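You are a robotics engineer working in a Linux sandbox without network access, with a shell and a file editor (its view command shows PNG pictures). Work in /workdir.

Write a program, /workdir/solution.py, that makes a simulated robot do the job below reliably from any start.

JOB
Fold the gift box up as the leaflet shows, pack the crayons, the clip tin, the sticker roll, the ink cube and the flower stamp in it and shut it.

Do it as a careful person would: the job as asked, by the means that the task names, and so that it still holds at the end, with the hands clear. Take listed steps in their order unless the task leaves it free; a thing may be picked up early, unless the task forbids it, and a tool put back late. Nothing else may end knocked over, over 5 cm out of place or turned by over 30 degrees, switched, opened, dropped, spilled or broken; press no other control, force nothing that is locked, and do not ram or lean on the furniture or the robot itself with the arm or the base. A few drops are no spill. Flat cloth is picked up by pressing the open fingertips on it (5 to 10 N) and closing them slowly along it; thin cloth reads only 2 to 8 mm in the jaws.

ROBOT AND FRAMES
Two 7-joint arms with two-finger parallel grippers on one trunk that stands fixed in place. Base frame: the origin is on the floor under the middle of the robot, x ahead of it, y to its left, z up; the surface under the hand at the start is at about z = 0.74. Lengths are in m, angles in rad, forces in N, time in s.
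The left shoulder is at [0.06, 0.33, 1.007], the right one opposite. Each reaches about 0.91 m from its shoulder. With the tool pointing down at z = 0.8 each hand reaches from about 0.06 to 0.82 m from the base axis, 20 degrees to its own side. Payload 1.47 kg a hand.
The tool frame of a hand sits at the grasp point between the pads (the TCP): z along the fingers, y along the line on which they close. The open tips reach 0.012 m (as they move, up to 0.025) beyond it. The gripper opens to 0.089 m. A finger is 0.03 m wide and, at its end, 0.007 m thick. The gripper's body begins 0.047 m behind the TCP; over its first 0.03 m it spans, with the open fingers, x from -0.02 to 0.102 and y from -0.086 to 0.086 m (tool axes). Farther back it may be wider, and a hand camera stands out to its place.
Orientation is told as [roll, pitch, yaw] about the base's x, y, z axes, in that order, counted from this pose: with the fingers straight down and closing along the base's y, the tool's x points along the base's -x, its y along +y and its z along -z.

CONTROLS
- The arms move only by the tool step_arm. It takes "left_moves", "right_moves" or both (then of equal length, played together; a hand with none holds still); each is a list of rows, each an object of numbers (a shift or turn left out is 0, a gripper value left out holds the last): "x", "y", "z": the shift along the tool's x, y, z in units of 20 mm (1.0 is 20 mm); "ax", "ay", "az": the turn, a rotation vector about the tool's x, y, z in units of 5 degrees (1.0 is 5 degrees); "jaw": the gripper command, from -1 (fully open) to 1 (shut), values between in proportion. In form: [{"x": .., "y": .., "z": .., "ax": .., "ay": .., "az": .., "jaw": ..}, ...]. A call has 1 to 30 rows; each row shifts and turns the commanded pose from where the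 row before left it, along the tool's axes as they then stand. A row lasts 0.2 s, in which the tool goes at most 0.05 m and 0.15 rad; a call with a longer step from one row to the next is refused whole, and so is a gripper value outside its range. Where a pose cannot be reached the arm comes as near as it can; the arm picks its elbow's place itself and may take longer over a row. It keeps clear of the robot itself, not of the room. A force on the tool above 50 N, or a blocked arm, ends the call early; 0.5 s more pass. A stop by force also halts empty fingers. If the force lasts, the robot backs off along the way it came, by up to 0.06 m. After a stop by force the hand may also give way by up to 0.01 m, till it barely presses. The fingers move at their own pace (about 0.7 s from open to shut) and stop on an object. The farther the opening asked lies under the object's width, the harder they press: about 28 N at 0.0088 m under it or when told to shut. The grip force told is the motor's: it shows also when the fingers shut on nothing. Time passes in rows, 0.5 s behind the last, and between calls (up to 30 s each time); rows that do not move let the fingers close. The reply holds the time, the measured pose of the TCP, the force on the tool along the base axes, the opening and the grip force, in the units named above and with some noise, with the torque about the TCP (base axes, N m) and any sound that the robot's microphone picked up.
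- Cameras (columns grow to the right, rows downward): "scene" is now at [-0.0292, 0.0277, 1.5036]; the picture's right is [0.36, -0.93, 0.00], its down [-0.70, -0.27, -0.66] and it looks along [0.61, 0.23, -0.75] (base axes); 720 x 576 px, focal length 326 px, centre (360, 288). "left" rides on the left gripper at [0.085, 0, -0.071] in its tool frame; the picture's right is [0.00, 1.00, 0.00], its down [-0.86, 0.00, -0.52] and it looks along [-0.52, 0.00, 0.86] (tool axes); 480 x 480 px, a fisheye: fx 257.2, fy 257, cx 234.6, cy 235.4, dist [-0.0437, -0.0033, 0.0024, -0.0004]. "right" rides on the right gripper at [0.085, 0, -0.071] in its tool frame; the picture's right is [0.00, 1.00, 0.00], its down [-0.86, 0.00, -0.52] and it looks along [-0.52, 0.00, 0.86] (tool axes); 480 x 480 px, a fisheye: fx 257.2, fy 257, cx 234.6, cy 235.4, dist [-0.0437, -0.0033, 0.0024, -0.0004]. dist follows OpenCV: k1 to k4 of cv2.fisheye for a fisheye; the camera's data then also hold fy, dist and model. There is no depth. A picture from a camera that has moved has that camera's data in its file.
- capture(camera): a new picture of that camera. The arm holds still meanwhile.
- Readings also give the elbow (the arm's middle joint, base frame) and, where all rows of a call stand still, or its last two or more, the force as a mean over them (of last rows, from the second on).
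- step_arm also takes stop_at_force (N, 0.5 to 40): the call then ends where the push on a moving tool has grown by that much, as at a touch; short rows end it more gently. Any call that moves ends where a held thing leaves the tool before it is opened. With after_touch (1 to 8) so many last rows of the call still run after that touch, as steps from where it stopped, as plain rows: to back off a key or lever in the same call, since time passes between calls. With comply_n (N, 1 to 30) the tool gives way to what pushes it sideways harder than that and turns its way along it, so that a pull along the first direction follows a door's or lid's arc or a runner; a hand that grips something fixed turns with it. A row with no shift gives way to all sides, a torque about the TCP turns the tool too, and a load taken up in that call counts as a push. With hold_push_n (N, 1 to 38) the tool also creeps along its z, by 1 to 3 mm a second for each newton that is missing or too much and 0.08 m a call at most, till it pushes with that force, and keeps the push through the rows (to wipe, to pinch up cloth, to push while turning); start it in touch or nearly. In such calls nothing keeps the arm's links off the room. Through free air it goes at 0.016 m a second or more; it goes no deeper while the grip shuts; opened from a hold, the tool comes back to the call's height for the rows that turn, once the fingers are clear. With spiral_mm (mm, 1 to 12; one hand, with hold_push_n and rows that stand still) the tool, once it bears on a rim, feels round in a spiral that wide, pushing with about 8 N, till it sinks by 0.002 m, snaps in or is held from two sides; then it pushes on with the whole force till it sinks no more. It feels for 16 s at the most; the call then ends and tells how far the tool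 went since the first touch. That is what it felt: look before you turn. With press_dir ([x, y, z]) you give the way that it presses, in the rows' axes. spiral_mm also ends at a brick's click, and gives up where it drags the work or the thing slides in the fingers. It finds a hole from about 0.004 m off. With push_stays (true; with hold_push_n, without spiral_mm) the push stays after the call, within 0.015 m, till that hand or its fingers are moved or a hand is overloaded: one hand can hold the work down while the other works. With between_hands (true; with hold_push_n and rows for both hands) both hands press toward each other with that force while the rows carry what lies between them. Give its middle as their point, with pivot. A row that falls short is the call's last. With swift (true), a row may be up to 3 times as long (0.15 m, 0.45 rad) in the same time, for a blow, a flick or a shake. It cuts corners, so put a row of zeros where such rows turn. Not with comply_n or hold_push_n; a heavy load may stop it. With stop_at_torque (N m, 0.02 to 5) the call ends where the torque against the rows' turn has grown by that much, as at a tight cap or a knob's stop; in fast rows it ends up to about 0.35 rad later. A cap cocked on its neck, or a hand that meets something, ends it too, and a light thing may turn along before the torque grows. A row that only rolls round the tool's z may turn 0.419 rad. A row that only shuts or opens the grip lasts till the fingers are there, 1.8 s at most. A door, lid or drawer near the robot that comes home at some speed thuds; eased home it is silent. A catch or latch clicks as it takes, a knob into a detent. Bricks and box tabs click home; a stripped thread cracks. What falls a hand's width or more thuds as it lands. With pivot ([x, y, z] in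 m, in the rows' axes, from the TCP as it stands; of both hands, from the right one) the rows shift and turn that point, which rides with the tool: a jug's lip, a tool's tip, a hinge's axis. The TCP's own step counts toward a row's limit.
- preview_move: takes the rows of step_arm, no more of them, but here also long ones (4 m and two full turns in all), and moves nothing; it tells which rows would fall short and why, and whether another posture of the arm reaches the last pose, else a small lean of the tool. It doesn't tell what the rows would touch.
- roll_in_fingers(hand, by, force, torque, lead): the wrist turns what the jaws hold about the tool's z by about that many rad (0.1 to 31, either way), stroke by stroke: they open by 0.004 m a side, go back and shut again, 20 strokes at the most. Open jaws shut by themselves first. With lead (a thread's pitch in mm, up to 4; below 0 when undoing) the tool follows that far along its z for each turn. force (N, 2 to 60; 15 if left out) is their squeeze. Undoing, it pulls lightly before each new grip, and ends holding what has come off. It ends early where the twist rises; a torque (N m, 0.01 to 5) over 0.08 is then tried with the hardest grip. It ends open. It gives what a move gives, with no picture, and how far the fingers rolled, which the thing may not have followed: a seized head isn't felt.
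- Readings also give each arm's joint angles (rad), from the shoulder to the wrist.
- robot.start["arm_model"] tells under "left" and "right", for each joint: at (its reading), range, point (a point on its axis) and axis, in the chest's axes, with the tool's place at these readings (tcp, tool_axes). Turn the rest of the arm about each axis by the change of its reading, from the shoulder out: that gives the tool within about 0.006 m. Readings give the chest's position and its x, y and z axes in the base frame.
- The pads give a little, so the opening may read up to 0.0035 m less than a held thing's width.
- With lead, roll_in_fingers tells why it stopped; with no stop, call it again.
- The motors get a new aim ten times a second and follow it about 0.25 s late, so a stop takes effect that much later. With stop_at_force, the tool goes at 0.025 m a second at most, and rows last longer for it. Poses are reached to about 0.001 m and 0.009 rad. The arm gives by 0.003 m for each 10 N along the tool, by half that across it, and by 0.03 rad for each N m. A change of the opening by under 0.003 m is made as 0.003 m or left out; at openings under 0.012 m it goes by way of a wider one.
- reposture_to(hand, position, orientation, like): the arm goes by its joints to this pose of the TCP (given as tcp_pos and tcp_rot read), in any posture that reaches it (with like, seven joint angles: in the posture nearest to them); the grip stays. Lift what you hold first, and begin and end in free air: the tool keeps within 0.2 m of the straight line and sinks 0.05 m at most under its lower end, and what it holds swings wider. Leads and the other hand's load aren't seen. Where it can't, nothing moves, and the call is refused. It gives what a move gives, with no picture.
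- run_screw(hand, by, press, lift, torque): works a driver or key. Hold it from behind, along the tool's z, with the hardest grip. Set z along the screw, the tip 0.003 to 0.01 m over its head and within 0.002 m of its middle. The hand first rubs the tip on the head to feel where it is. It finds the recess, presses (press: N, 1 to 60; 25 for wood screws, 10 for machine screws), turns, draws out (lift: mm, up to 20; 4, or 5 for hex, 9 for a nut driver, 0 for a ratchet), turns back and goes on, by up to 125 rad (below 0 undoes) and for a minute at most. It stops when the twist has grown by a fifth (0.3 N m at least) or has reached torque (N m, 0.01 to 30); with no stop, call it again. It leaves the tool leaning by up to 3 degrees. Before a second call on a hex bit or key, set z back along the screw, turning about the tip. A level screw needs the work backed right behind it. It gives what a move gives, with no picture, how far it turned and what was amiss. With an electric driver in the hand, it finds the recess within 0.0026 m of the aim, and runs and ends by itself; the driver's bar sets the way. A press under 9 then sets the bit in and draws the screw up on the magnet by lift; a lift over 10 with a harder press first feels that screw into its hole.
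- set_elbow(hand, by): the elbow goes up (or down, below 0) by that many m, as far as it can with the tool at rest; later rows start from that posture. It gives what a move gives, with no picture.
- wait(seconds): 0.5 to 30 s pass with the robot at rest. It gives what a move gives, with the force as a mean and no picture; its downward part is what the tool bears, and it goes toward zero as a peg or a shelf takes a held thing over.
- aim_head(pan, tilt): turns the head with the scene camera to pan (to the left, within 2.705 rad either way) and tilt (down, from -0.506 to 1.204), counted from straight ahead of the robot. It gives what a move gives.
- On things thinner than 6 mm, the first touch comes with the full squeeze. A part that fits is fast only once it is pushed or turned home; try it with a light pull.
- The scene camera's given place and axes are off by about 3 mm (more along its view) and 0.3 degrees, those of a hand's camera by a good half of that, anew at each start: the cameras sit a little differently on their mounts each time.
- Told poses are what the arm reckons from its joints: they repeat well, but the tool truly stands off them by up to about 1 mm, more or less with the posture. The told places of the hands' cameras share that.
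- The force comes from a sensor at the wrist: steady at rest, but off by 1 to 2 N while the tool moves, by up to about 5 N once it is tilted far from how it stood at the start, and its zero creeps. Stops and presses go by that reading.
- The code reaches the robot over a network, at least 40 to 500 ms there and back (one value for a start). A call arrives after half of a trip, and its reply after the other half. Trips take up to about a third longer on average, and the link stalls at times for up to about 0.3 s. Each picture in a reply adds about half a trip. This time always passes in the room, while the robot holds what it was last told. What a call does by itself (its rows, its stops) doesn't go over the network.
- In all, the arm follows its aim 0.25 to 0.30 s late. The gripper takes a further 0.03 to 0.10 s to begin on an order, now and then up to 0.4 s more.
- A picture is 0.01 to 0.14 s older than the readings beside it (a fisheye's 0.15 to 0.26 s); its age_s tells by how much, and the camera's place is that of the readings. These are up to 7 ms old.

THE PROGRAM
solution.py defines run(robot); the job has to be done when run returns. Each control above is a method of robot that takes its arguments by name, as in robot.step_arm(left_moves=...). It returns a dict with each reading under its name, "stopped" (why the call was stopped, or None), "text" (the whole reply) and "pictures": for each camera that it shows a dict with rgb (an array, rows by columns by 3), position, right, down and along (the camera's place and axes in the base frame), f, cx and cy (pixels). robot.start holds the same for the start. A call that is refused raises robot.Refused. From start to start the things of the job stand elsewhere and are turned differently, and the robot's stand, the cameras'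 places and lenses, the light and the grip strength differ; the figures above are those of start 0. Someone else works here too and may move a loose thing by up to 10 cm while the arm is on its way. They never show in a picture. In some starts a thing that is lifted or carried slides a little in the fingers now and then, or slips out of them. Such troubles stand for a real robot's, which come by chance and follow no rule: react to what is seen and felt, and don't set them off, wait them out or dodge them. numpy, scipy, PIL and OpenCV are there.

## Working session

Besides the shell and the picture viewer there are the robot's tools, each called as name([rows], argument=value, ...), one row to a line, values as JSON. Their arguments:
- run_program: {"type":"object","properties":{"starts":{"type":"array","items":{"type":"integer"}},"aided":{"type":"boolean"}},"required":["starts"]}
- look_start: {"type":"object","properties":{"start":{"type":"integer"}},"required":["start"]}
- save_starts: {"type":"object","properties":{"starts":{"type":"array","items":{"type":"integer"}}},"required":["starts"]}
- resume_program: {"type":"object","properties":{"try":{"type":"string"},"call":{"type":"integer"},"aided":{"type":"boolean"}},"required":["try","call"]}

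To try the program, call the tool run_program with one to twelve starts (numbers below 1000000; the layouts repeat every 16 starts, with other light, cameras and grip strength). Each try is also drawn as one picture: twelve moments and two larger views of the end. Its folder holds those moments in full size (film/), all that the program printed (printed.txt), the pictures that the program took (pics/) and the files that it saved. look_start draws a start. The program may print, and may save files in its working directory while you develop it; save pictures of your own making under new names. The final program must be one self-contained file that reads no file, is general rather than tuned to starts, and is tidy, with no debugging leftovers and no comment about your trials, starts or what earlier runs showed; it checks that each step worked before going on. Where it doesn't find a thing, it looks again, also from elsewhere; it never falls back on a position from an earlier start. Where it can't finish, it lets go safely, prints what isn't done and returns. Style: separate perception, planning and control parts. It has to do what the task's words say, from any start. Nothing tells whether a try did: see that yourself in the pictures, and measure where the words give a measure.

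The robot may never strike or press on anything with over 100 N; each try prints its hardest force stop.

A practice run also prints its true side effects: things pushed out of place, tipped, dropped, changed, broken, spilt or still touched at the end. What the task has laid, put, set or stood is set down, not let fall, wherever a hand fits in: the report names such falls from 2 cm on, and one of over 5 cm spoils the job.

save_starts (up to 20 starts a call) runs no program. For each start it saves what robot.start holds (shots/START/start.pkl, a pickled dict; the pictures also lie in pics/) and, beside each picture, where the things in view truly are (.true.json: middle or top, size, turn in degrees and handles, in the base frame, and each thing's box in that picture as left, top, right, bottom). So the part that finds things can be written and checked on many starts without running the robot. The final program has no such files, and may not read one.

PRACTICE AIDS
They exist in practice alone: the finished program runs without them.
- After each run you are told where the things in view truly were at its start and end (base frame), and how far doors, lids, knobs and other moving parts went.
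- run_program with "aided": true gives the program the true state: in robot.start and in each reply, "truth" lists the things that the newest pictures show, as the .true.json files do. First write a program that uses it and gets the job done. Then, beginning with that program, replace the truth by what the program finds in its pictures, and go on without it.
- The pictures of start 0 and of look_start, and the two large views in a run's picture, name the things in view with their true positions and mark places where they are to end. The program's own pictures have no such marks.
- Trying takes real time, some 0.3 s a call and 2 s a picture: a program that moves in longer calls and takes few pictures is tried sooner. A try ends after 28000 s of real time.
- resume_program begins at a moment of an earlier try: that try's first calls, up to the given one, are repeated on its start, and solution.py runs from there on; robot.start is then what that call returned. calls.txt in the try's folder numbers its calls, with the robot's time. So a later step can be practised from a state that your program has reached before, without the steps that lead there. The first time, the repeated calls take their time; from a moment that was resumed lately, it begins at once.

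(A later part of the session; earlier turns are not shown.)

```bash
cd /workdir && md5sum solution.py tmp/final_v1.py && ls runs | tail -15 && ls runs/086_start1006 && cat runs/086_start1006/printed.txt | tail -20
```

```text
2661bf583e648b05380576816542e2aa  solution.py
2661bf583e648b05380576816542e2aa  tmp/final_v1.py
085_start131
085_start132
085_start133
086_start1000
086_start1001
086_start1002
086_start1003
086_start1004
086_start1005
086_start1006
086_start1007
086_start1008
086_start1009
086_start1010
086_start1011
calls.txt
film
film.png
pics
printed.txt
solution.py
Trouble while trying to fold and latch the front wall: the right hand has not got hold of the doubled front wall.
Not done: fold and latch the front wall; fold back wall, wings and tuck; pack the crayons; pack the clip tin; pack the sticker roll; pack the ink cube; pack the flower stamp; check the packing; shut the lid.
```

View /workdir/runs/086_start1006/film.png

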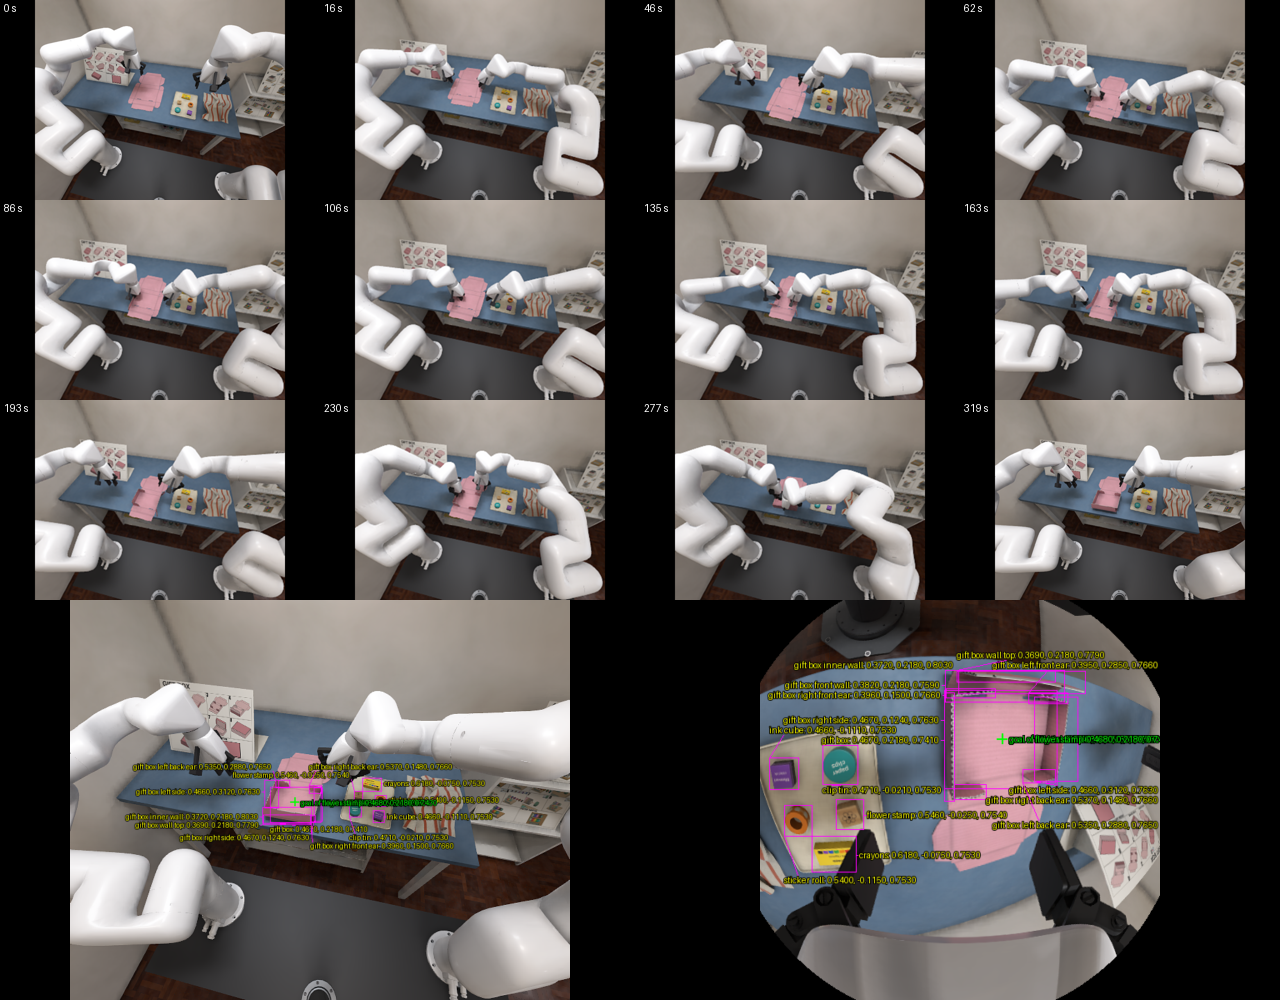

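```bash
cd /workdir && cat src/p4_steps.py
```

```text
# ======================================================================================
# Control: the steps of the job
# ======================================================================================

HOME = {"left": Pose(vec(390, 400, 380), ori(15), OPEN), "right": Pose(vec(390, -280, 380), ori(), OPEN)}
LEFT_ELBOW_OUT = [1.0, -0.7, -0.8, 2.0, -0.5, 1.7, -2.6]
HEAD_AIMS = ((0.2, 0.95), (0.35, 0.85), (0.05, 1.05))
PARKED = Pose(vec(-20, 230, 150), ori(0, -10))
FROM_SIDE = Pose(vec(0, -150, 200), ori(0, 20), OPEN)
FROM_TOP = Pose(vec(45, -52, 195), ori(-90, 20), OPEN)
FROM_BEHIND = Pose(vec(40, -90, 220), ori(-170, 15), OPEN)
FROM_FRONT = Pose(vec(-50, -120, 180), ori(-30, 15), OPEN)
WORK_AREA = vec(450, -100)
LID_HINGE = BACK_HINGE + Z * WALL


class Work:
    """The hands, and what has been seen of the table, the box and the things."""

    def __init__(self, robot):
        self.hands, self.tints, self.mount = Hands(robot), [], np.zeros(6)
        self.table = self.box = self.goal = None
        self.things, self.bumps = {}, []

    def believe(self, box):
        self.box, self.hands.place = box, box.place

    def view(self, pose=None):
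        """A picture from the right hand, which first goes to the pose if there is one."""
        if pose is not None:
            self.hands.go(right=pose, still=1)
        return View(self.hands.picture("right"), self.tints, self.mount)

    def look(self, poses, folds=(), calibrate=False):
        """See where the box stands and measure the folds, given with their expected angles; returns the views."""
        views = [self.view(pose) for pose in poses]
        for another in (FROM_FRONT, FROM_SIDE.shifted(Z * 50), None):
            box = measure_box(views, self.box.with_folds(dict(folds)), list(folds), self.mount if calibrate else None)
            if box:
                self.hands.set_right_elbow()
                self.believe(box)
                return views
            if another:
                views.append(self.view(another))
        raise Failed("the box is not to be seen")

    def park_left(self, pose=PARKED):
        self.hands.go(left=pose)
        self.hands.reposture("left")

    def move_box(self, stage):
        """By the wall that the left hand holds, draw the box to the best place for this stage."""
        place = choose_place(self.table, stage, self.box.place)
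        u, v, yaw = relative(place, self.box.place)
        self.hands.go(left=self.hands.aim("left").swung(turn(Z, yaw), 0).shifted(vec(u, v, 0)), step=12, swing=3)
        self.believe(Box(place, self.box.folds))

    def withdraw(self):
        """Let go, and take the hands up and to their own sides, as far as that can be done."""
        hands = self.hands
        for hand in ("right", "left"):
            with contextlib.suppress(Failed):
                hands.let_go(hand)
        for hand, rest in (("right", FROM_SIDE), ("left", PARKED)) if self.box else ():
            u, v, z = hands.pose(hand).tip
            with contextlib.suppress(Failed):
                hands.go(**{hand: [Pose(vec(u, v, max(z, 90))), Pose(rest.tip), rest]})
            hands.reposture(hand)

    def unfolded(self, least, *names):
        return [name for name in names if self.box.angle(name) < least]


# ---- Laying the blank where both hands can work on it ----

def survey(work):
    """With the arms out of the way, map the table and find the blank."""
    hands = work.hands
    hands.place = np.zeros(3)
    hands.go(**HOME)
    hands.reposture("left", LEFT_ELBOW_OUT)
    hands.set_right_elbow()
    for pan, tilt in HEAD_AIMS:
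        hands.call("aim_head", pan=pan, tilt=tilt)
        scene = View(hands.picture("scene"), [])
        work.table = TableMap(scene)
        box = find_blank(scene, work.table)
        if box:
            work.goal = choose_place(work.table, SIDES_STAGE, box.place)
            found = {name: find_thing(scene, name, WORK_AREA, 330) for name in THINGS}
            work.things = {name: matches[0].lie for name, matches in found.items() if matches}
            return work.believe(box)
    raise Failed("the flat box is not to be seen")


def slide(hands, grips, route):
    """Press on both side flaps and slide the blank, a little too far as it lags behind the fingers.

    Tells whether it went all the way; a finger can jam on the card.
    """
    hands.press(11, **grips)
    start, paths, last = {hand: hands.aim(hand) for hand in SIDE}, {hand: [] for hand in SIDE}, np.zeros(3)
    for place in route:
        move = relative(place, hands.place) * [1.2, 1.2, 1.35]
        count = int(np.linalg.norm((move - last) / [12, 12, 3.5])) + 1
        for u, v, yaw in np.linspace(last, move, count + 1)[1:]:
            for hand, grip in grips.items():
                paths[hand].append(start[hand].shifted(turn(Z, yaw) @ grip.tip - grip.tip + vec(u, v, 0)))
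        last = move
    jammed = hands.go(**paths, touch=25, still=1)
    hands.lift(*SIDE)
    return not jammed


def lay_out(work):
    hands = work.hands
    survey(work)
    for _ in range(5):
        route = slide_route(work.table, work.box.place, work.goal)
        grips = slide_grips([work.box.place] + route)
        hands.go(**{hand: grip.shifted(Z * 70) for hand, grip in grips.items()}, still=1)
        seen = fit_box([work.view()], work.box, mount=work.mount.copy())
        if seen.support["all"] < 0.6 or np.linalg.norm(seen.place - work.box.place) > 15:
            survey(work)
            continue
        if not near(work.box.place, work.goal, 20, 6):
            if not slide(hands, grips, route):
                survey(work)
                continue
            work.believe(Box(work.goal))
        work.park_left()
        work.look([FROM_BEHIND, FROM_TOP, FROM_SIDE], calibrate=True)
        if near(work.box.place, work.goal, 30, 10):
            return
    raise Failed("the flat box does not slide to where it can be folded")


# ---- Side walls and ears ----

RIGHT_HINGE = -V * HALF_WIDTH + Z * SKIN
BESIDE_BLANK = pad_at(vec(0, 141, 2), ori(0, -4), OPEN, -V)


def pin(hands, hand, v, lean, **other):
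    """Hold the card down with shut fingers, while the other hand goes to its pose."""
    axes = ori(0, -lean * SIDE[hand])
    pose = Pose(vec(0, v * SIDE[hand], CARD + tip_drop(axes)), axes, 0)
    hands.go(**{hand: pose.shifted(Z * 65)}, **other)
    hands.press(20, **{hand: pose})


def crease_right(hands):
    """With the right flap held down, push on the blank's far edge and raise all the rest by it."""
    def edge(angle):
        return polar(RIGHT_HINGE, V, angle, 2 * HALF_WIDTH + WALL, -1.0)

    def carried(angle, push):
        return Pose(start + edge(angle) - edge(0) - give @ polar(0, V, angle, push))

    hands.go(left=BESIDE_BLANK, ease=True, still=2)
    zero, give = hands.force("left"), hands.give("left")
    hands.seek("left", -Z, 1.5, zero)
    touching = hands.aim("left").shifted(V * (HALF_WIDTH + WALL - 141))
    hands.go(left=[touching, touching.shifted(-give @ V * 3)], step=3, still=2)
    hands.seek("left", -V, 6, zero)
    start = hands.pose("left").tip
    hands.go(left=[carried(a, 6) for a in (1, 2.5, 4.5, 7.5, 11, *np.linspace(15, 48, 8))]
             + [carried(a, 5) for a in (42, 36, 30, 24, 19)] + [carried(16, 0), carried(16, -20)], step=20)


def crease_left(hands, goal):
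    """Scoop up the raised left flap, pinch it and fold it up while drawing the blank to the goal."""
    def scoop(angle, along, opening=OPEN):
        return pad_at(polar(RIGHT_HINGE, V, angle, along, -SKIN), ori(0, -40), opening, -V)

    def pinched(angle):
        return Pose(polar(RIGHT_HINGE, V, angle, 202), ori(0, angle - 90), 0)

    hands.go(left=[scoop(15, 255), scoop(9, 250), scoop(1.35, 245)], ease=True)
    hands.go(left=[scoop(*p) for p in ((1.45, 227), (2, 218), (5, 214), (10, 211), (16, 207))]
             + [scoop(a, 202) for a in (22, 29, 36, 43, 50)] + [scoop(50, 202, 45), scoop(50, 202, 15), pinched(50)],
             step=20, still=2)
    hands.expect_grip("left", 1.2, 6, "the left flap")
    hands.go(left=[pinched(a) for a in (55, 60, 65, 70, 65, 60, 55, 50)])
    hands.lift("right", by=vec(0, -25, 70))
    move = relative(goal, hands.place) + V * 11
    path = []
    for share in np.linspace(0, 1, 13)[1:]:
        angle, hinge = 50 + 45 * share, polar(RIGHT_HINGE, V, 50.3 - 50 * share, 2 * HALF_WIDTH)
        pose = Pose(polar(hinge, V, angle, 18.8), ori(0, angle - 90))
        path.append(pose.swung(turn(Z, move[2] * share), 0).shifted(move * [share, share, 0]))
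    hands.go(left=path)
    hands.place = goal
    tip = hands.aim("left").tip
    hands.go(left=[Pose(tip + V * 5, ori(0, -10)), Pose(tip + vec(0, 8, 5), ori(0, -20), 45), Pose(vec(0, 125, 75))],
             step=15)


def crease_sides(work):
    """Bend both side flaps off the table, so that a finger gets under them."""
    if work.unfolded(14, "right side"):
        pin(work.hands, "right", 116, 25, left=BESIDE_BLANK.shifted(Z * 48))
        crease_right(work.hands)
    else:
        pin(work.hands, "right", 116, 25, left=BESIDE_BLANK.shifted(vec(0, 15, 70)))
    crease_left(work.hands, work.goal)
    work.box.place = work.goal
    work.park_left()
    work.look([FROM_TOP, FROM_SIDE], {"left side": 46, "right side": 25})
    if work.unfolded(14, "left side", "right side"):
        raise Failed("the side flaps stay flat")


def fold_side(hands, hand, rest):
    """Push a side wall over as far as it goes, so that it springs back to upright."""
    out = V * SIDE[hand]
    hinge = out * HALF_WIDTH + Z * SKIN

    def finger(angle):
        if angle < 60:
            edge = polar(hinge, out, angle, WALL, -SKIN)
            return edge + out * 4 - Z * min(edge[2] - 3, 11)
        return polar(hinge, out, angle, np.interp(angle, (100, 130), (33, 38)), -SKIN) + out * 4 - Z * 2.3

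    pin(hands, OTHER[hand], 40, 15, **{hand: Pose(out * 160 + Z * 80, ori(0, -30 * SIDE[hand]), 0)})
    hands.go(**{hand: [Pose(out * 150 + Z * 45), Pose(finger(rest - 10) + out * 8)]}, ease=True)
    give = hands.give(hand)
    pushes = [(a, 2) for a in np.arange(rest, 136, 7)]
    pushes += [(140, 6), (143, 10), (146, 14), (149, 18), (152, 20), (153, 21)]
    path = [Pose(finger(a) + give @ (polar(0, out, a, 0, push) - out * 3 * (a < 60))) for a, push in pushes]
    hands.go(**{hand: path}, still=6)
    hands.go(**{hand: [Pose(finger(140)), Pose(finger(95) + Z * 15), Pose(out * 125 + Z * 70)]})
    hands.lift(OTHER[hand], by=Z * 80)


def ears(*hands):
    return [f"{hand} {end} ear" for hand in hands for end in ("front", "back")]


def fold_sides(work):
    for hand in ("right", "left"):
        if work.unfolded(76, hand + " side"):
            fold_side(work.hands, hand, np.clip(work.box.angle(hand + " side"), 20, 45))
    work.park_left()
    work.look([FROM_TOP, FROM_SIDE], {"left side": 82, "right side": 82, **dict.fromkeys(ears(*SIDE), -31)})
    if work.unfolded(76, "left side", "right side"):
        raise Failed("a side wall does not stay up")


def crimp_ear(hands, hand, end, gap):
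    """Sweep an ear round with one finger and squeeze it against its wall, so that it stays square."""
    out, ahead = V * SIDE[hand], U * end
    hinge = out * HALF_WIDTH + ahead * EAR_HINGE

    def sweep(angle, opening=None, height=7):
        along, back = ahead * cosd(angle) - out * sind(angle), out * cosd(angle) + ahead * sind(angle)
        point = (hinge + along * np.interp(angle, (25, 80, 110, 160), (46, 33, 33, 38))
                 + back * (SKIN + 15.3 * abs(back[0])) + out * 8 * np.clip(3 * back @ out, 0, 1)
                 + Z * (height + np.interp(angle, (20, 70), (1.5, 3))))
        axes = ori(0, -SIDE[hand] * np.interp(angle, (20, 70), (10, 0)))
        return pad_at(point, axes, opening or np.interp(angle, (30, 80), (0, 44)), out)

    def squeeze(opening):
        return pad_at(hinge - ahead * 22 + out * SKIN + Z * 11, ori(), opening, -out)

    def release(angle):
        """The pad's edge stays well short of the ear's end, which would wedge between the fingers."""
        return pad_at(hinge + ahead * (15 + 33 * cosd(angle)) - out * 33 * sind(angle) + Z * 11, ori(),
                      33 * sind(angle) + 6, out)

    hands.go(**{hand: [sweep(-65, height=65), sweep(-65)]}, ease=True)
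    hands.go(**{hand: [sweep(a) for a in (*range(-55, 16, 10), *range(25, 116, 15))]
                + [sweep(128, 36), squeeze(27), squeeze(gap)]}, step=25, still=2)
    hands.go(**{hand: [release(a) for a in (152, 135, 115, 95)] + [sweep(75, 44), sweep(75, 44, 70)]}, step=25)


def crimp_ears(work, hand):
    for name, end, gap in zip(ears(hand), (-1, 1), (17, 13)):
        if work.unfolded(77, name):
            crimp_ear(work.hands, hand, end, gap if work.box.angle(name) < 40 else gap - 3)


def fold_left_ears(work):
    hands = work.hands
    pin(hands, "right", 40, 15, left=Pose(vec(-60, 150, 90), ori(0, -10), 0))
    crimp_ears(work, "left")
    hands.lift("right", by=Z * 80)
    work.park_left([hands.aim("left").shifted(Z * 30), PARKED])
    work.look([FROM_TOP, FROM_SIDE], {"left side": 82, **dict.fromkeys(ears("left"), 86)})
    if work.unfolded(77, *ears("left")):
        raise Failed("a left ear does not stay in")


def hold_left_wall(work):
    hands, grip = work.hands, Pose(vec(10, HALF_WIDTH, 16), ori(180), 36)
    if hands.aim("left").tip[2] > 50:
        hands.go(left=[grip.shifted(vec(0, 50, 100)), grip.shifted(Z * 55)])
        hands.go(left=grip, ease=True)
        hands.go(left=[grip.opened(18), grip.opened(0)], still=2)
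        work.box.folds["left side"] = 90
    hands.expect_grip("left", 1.2, 6, "the left wall")


def straighten_right_wall(hands):
    wide, pinch = Pose(vec(0, -HALF_WIDTH - 16, 18), ori(), 60), Pose(vec(0, -HALF_WIDTH + 1, 18), ori(), 6)
    hands.go(right=[wide.shifted(Z * 55), wide], ease=True)
    hands.go(right=[pinch] * 4 + [wide, wide, wide.shifted(Z * 55)], step=6)


def fold_right_ears(work):
    hold_left_wall(work)
    work.look([FROM_SIDE])
    if work.unfolded(76, "right side"):
        straighten_right_wall(work.hands)
    crimp_ears(work, "right")
    work.hands.go(right=work.hands.aim("right").shifted(Z * 30))
    work.look([FROM_FRONT, FROM_SIDE], {"right side": 82, **dict.fromkeys(ears("right"), 85)})
    if work.unfolded(77, *ears("right")) or work.unfolded(76, "right side"):
        raise Failed("the right wall and its ears do not stay square")


# ---- Front wall ----

RIM_HINGE = FRONT_HINGE + Z * 43.2


def raise_front(hands):
    """Tip the box back to get a finger under the front panel, and push that upright."""
    def behind(edge, lean, overlap):
        axes = ori(90, 24, -lean)
        return Pose(edge + axes[:, 2] * overlap - axes[:, 1] * np.sign(axes[0, 1]) * 7.5, axes, 0)

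    def edge(angle):
        return polar(FRONT_HINGE, -U, angle, 91.4, -SKIN)

    def pushing(angle):
        return behind(edge(angle) + U * min(6, angle / 10), np.interp(angle, (45, 84), (28, 0)),
                      np.interp(angle, (45, 90), (16, 9)))

    def tipped(pose, angle):
        return pose.swung(turn(V, angle), U * HALF_DEPTH)

    held, under = hands.aim("left"), behind(turn(V, 12) @ (edge(0) - U * HALF_DEPTH) + vec(HALF_DEPTH, 0, -5), 28, 16)
    hands.go(right=Pose(vec(20, -110, 170), ori(90), 0))
    hands.set_right_elbow(-0.5)
    hands.go(left=tipped(held, 12), right=under.shifted(vec(-22, 0, 45)))
    hands.go(right=[under.shifted(-U * 22), under], step=20, ease=True)
    hands.go(left=[tipped(held, a) for a in (9, 6, 3, 0)] + [held.shifted(-Z * 1.5)],
             right=[pushing(a) for a in (29, 30, 32, 35, 42, 49, 56, 63, 70, 77, 84, 90)], step=20, still=1)


def roll_over(hands):
    """Push the top of the front panel over the ears, then draw it down against the wall with the far finger."""
    def over(angle, opening=0):
        point = (polar(RIM_HINGE, -U, 90 + angle, np.interp(angle, (14, 48), (41, 33)), -SKIN)
                 + U * np.interp(angle, (0, 15, 70), (6, 10, 3)))
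        return Pose(point - U * (opening / 2 + 7.5) + Z * 6.1 * min(1, angle / 40), ori(90, 24), opening)

    def astride(angle, along):
        hinge = polar(RIM_HINGE, -U, 90 + min(angle - 12, 98), 6.5)
        point, roll = polar(hinge, -U, 90 + angle, along, -SKIN), np.interp(angle, (90, 135), (24, 14))
        opening = point[0] + np.interp(angle, (105, 125), (79, 73))
        return pad_at(point + U + Z * 15 * sind(roll), ori(90, roll), opening, -U)

    hands.go(right=[over(a) for a in (7, 14, 21, 28, 28, 38, 48, 58, 68)] + [over(72, 18), over(76, 35), over(84, 35)],
             step=15, still=1)
    hands.go(right=[astride(*p) for p in ((95, 26), (105, 28), (115, 31), (125, 35), (135, 38), (145, 41), (152, 43))],
             step=15, still=1)
    hands.go(right=round_front_wall(6, 8, 31), step=5, swing=2.3)
    hands.go(right=[round_front_wall(*p) for p in ((5, 8, 26), (5, 8, 22), (6, 6, 19), (7, 4, 16), (8, 2, 13))])


def round_front_wall(height, pitch, opening):
    """The fingers on both sides of the doubled wall, the far one pressing at this height."""
    point = vec(opening - 72 - (43 - height) * sind(max(pitch, 0)), 0, height + 3.6)
    return pad_at(point, ori(90, 14, pitch), opening, -U)


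def squeeze_front(hands):
    """Squeeze the doubled wall, rocking the hand, until it is so thin that its tabs stand over their slots."""
    for height, pitch in [(10, 1)] + [(13, 4), (13, -2)] * 8:
        hands.go(right=round_front_wall(height, pitch, 10).opened(0), still=2)
        if hands.opening("right") < 9.9:
            break
    hands.expect_grip("right", 7, 14, "the doubled front wall")
    hands.bear("right", 8)


def latch_front(hands):
    """Press on the wall's top and ease the squeeze, until both tabs click into their slots."""
    def latched():
        return hands.clicks - clicks >= 2

    clicks, loose, squeezed = hands.clicks, hands.aim("left").opened(30), round_front_wall(10, 0, 10)
    top = Pose(vec(-67, 58, 46.5 + tip_drop(ori(180, -30))), ori(180, -30), 0)
    squeeze_front(hands)
    hands.go(left=[loose, loose.shifted(Z * 60), top.shifted(vec(0, 15, 30))])
    for opening in (14, 18, 14, 24):
        hands.press(12, left=top)
        hands.go(right=squeezed.opened(opening), still=3)
        if latched():
            break
        hands.go(left=top.shifted(Z * 8), step=5)
        squeeze_front(hands)
    hands.bear("left", 8)
    hands.go(right=[squeezed.opened(30)] * 3 + [squeezed.opened(30).backed(65)])
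    hands.lift("left", by=vec(0, 40, 60))
    if not latched():
        raise Failed("the tabs do not click into their slots")


def fold_front(work):
    hands = work.hands
    hold_left_wall(work)
    work.move_box(FRONT_STAGE)
    raise_front(hands)
    roll_over(hands)
    latch_front(hands)
    hands.go(left=PARKED._replace(axes=ori(200, -15)), right=FROM_SIDE)
    hands.reposture("left")
    work.box.folds.update({**dict.fromkeys(["left side", "right side", *ears(*SIDE)], 89), "rim": 85, "inner": 95})
    work.look([FROM_SIDE, FROM_TOP], {"front": 89})
    if work.unfolded(84, "front"):
        raise Failed("the front wall does not stay up")


# ---- Back wall, wings and tuck ----

def hold_front_wall(hands):
    grip = Pose(vec(-68.35, 48, 19), ori(-90, -22), 40)
    hands.go(left=grip.backed(75), right=FROM_SIDE._replace(axes=ori(-90, 30)).shifted(U * 80))
    hands.go(left=grip, ease=True)
    hands.go(left=[grip.opened(22), grip.opened(0)], still=2)
    hands.expect_grip("left", 7, 13, "the front wall")


def raise_lid(hands):
    """Tip the box forward to get a finger under the right wing, and push the lid upright."""
    def under(corner, overlap):
        axes = ori(-90, 40)
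        point = corner + axes[:, 2] * overlap / sind(40) - axes[:, 0] * np.sign(axes[1, 0]) * 15
        return pad_at(point, axes, OPEN, -U)

    def corner(angle):
        return polar(BACK_HINGE, U, angle, 125, -SKIN) - V * 122

    def tipped(pose, angle):
        return pose.swung(turn(V, -angle), -U * 73)

    grip, raised = hands.aim("left"), turn(V, -12) @ (corner(0) + U * 73) - vec(73, 0, 14)
    hands.go(left=tipped(grip, 12), right=under(raised, -15))
    hands.go(right=under(raised, 9), step=15, still=1)
    hands.go(left=[tipped(grip, a) for a in (9, 6, 3, 0)] + [grip.shifted(-Z * 1.5)],
             right=[under(corner(a), np.interp(a, (24, 60), (10, 15)))
                    for a in (24, 25, 27, 31, 37, 44, 51, 58, 65, 72, 79, 85, 90)], step=20, still=1)


def wing_pose(hand, angle, opening=0, forward=0.0, outward=31):
    """Fingers on a wing of the upright lid, with the wing folded by `angle`."""
    side, swing = SIDE[hand], turn(Z, angle * SIDE[hand])
    point = LID_HINGE + V * side * LID_HALF_WIDTH + Z * 96 + swing @ (V * side * outward - U * forward)
    return Pose(point, swing @ ori(90 * side, -20 * side), opening)


def tuck_pose(hand, opening=0, back=90.0, lean=0.0):
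    """Fingers on the tuck, with back wall and lid in line at the angle `back`."""
    hinge = polar(BACK_HINGE, U, back, WALL + LID_LENGTH) + V * 50 * SIDE[hand]
    return Pose(polar(hinge, U, 90 + lean, 12), turn(V, -lean) @ ori(-90 * SIDE[hand], -22 * SIDE[hand]), opening)


def take_tuck(hands, hand, via):
    hands.go(**{hand: via + [tuck_pose(hand, 50).backed(50)]})
    hands.go(**{hand: [tuck_pose(hand, opening) for opening in (50, 14, 0)]}, step=20, still=2)
    hands.expect_grip(hand, 1.2, 6, "the tuck")
    hands.bear(hand, 5)


def fold_wing(hands, hand):
    """Twist the pinched wing forward, then squeeze it against the lid so that it stays square."""
    side = SIDE[hand]

    def astride(angle, opening=None):
        swing, half = turn(Z, (angle / 2 - 90) * side), 90 - angle / 2
        point = LID_HINGE + V * side * LID_HALF_WIDTH + Z * 94 + swing @ V * side * (14 - 25 * cosd(half))
        span = 50 * sind(half) + CARD * cosd(half)
        return Pose(point, swing @ ori(90, -20 * side), span if opening is None else opening)

    hands.expect_grip(hand, 1.2, 6, f"the {hand} wing")
    there_and_back = (*np.linspace(0, 125, 9)[1:], 125, *np.linspace(125, 70, 6))
    hands.go(**{hand: [wing_pose(hand, a) for a in there_and_back]}, still=1)
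    loose, round_it = wing_pose(hand, 70, 26), astride(60, 76)
    hands.go(**{hand: [loose, loose.backed(42), loose.backed(42).shifted(V * side * 45),
                       round_it.shifted(vec(20, 62 * side, 40)), round_it.shifted(vec(40, 28 * side, 0))]})
    hands.go(**{hand: round_it}, step=20, still=1)
    hands.go(**{hand: [astride(a) for a in (65, 80, 95, 110, 125, 140, 152)] + [astride(170, 0)]}, step=15, still=3)
    hands.expect_grip(hand, 4.2, 10, f"the folded {hand} wing")
    hands.go(**{hand: [astride(140), astride(110), astride(85), astride(80, 60),
                       astride(80, 60).shifted(vec(0, 25 * side, 36))]}, step=20, still=1)


def fold_lid(work):
    """Raise the back wall and fold wings and tuck, while one hand or the other holds the lid upright."""
    hands = work.hands
    hold_front_wall(hands)
    work.move_box(LID_STAGE)
    raise_lid(hands)
    hands.go(right=[wing_pose("right", 0, *grip) for grip in ((OPEN, 43, 31), (40, 18.6, 0), (14, 5, 0), (0, 0, 0))],
             step=20, still=2)
    hands.expect_grip("right", 1.2, 6, "the lid")
    hands.bear("right", 5)
    loose = hands.pose("left").opened(36)
    take_tuck(hands, "left", [loose, loose.backed(75), Pose(vec(-40, 130, 210), ori(270, -22), 50)])
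    hands.go(right=[wing_pose("right", 0, *grip) for grip in ((0, 0, 0), (20, 0, 0), (20, 0, 31), (0, 0, 31))],
             step=20, still=2)
    fold_wing(hands, "right")
    take_tuck(hands, "right", [Pose(vec(60, -115, 225), ori(90, 22), 50)])
    hands.go(left=[tuck_pose("left"), tuck_pose("left", 30), tuck_pose("left", 30).backed(50),
                   Pose(vec(50, 135, 250), ori(180, -20), 40), wing_pose("left", 0, 40).backed(60)])
    hands.go(left=[wing_pose("left", 0, opening) for opening in (40, 14, 0)], step=20, still=2)
    fold_wing(hands, "left")
    hands.go(left=Pose(vec(-20, 240, 250), ori(160, -15), 26))
    hands.go(right=[tuck_pose("right", 0, 90 - 50 * share, 55 * share) for share in np.linspace(0.1, 1, 10)], still=1)
    hands.go(right=[tuck_pose("right", 0, 40 + 5 * share, 55 - 40 * share) for share in np.linspace(0.25, 1, 4)]
             + [tuck_pose("right", 30, 45, 15), tuck_pose("right", 30, 45, 15).backed(60)], still=1)
    work.look([FROM_SIDE, FROM_FRONT], {"back": 41, "tuck": 54, "left wing": 92, "right wing": 92})
    if work.unfolded(25, "back", "tuck") or work.unfolded(80, "left wing", "right wing"):
        raise Failed("the lid's folds do not stay")
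```

```bash
cd /workdir && tail -70 runs/086_start1006/calls.txt | cut -c1-260; ls runs/086_start1006/pics | tail; ls runs/086_start1006/film
```

```text
64 156.4 s step_arm
65 158.2 s step_arm
66 160.9 s step_arm
67 163.0 s step_arm
68 167.9 s step_arm
69 170.4 s step_arm
70 173.4 s step_arm
71 178.2 s step_arm
72 180.7 s step_arm
73 182.6 s step_arm
74 184.7 s step_arm
75 185.7 s reposture_to
76 189.2 s step_arm
77 189.5 s capture
78 193.3 s step_arm
79 193.6 s capture
80 195.4 s reposture_to
81 202.1 s step_arm
82 204.0 s step_arm
83 206.2 s step_arm
84 207.4 s step_arm
85 207.7 s capture
86 209.2 s reposture_to
87 211.9 s step_arm
88 216.8 s step_arm
89 219.3 s step_arm
90 222.1 s step_arm
91 227.0 s step_arm
92 229.6 s step_arm
93 230.8 s step_arm
94 232.9 s step_arm
95 233.3 s capture
96 235.3 s step_arm
97 235.7 s capture
98 237.7 s reposture_to
99 239.1 s step_arm
100 246.6 s step_arm
101 248.4 s step_arm
102 250.0 s reposture_to
103 253.0 s step_arm
104 255.5 s step_arm
105 259.0 s step_arm
106 262.5 s step_arm
107 265.0 s step_arm
108 267.2 s step_arm
109 269.1 s step_arm
110 270.6 s step_arm
111 272.1 s step_arm
112 273.6 s step_arm
113 275.1 s step_arm
114 276.5 s step_arm
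115 278.0 s step_arm
116 279.4 s step_arm
117 280.9 s step_arm
118 282.4 s step_arm
119 283.8 s step_arm
120 285.3 s step_arm
121 286.7 s step_arm
122 288.2 s step_arm
123 289.7 s step_arm
124 291.2 s step_arm
125 292.7 s step_arm
126 294.2 s step_arm
127 297.4 s step_arm
128 300.4 s step_arm
129 307.3 s step_arm
130 310.2 s step_arm
131 311.3 s reposture_to
132 317.8 s step_arm
133 318.9 s reposture_to
099_right.json
099_right.png
102_right.json
102_right.png
109_right.json
109_right.png
121_right.json
121_right.png
123_right.json
123_right.png
00_0s.png
01_16s.png
02_46s.png
03_62s.png
04_86s.png
05_106s.png
06_135s.png
07_163s.png
08_193s.png
09_230s.png
10_277s.png
11_319s.png
```

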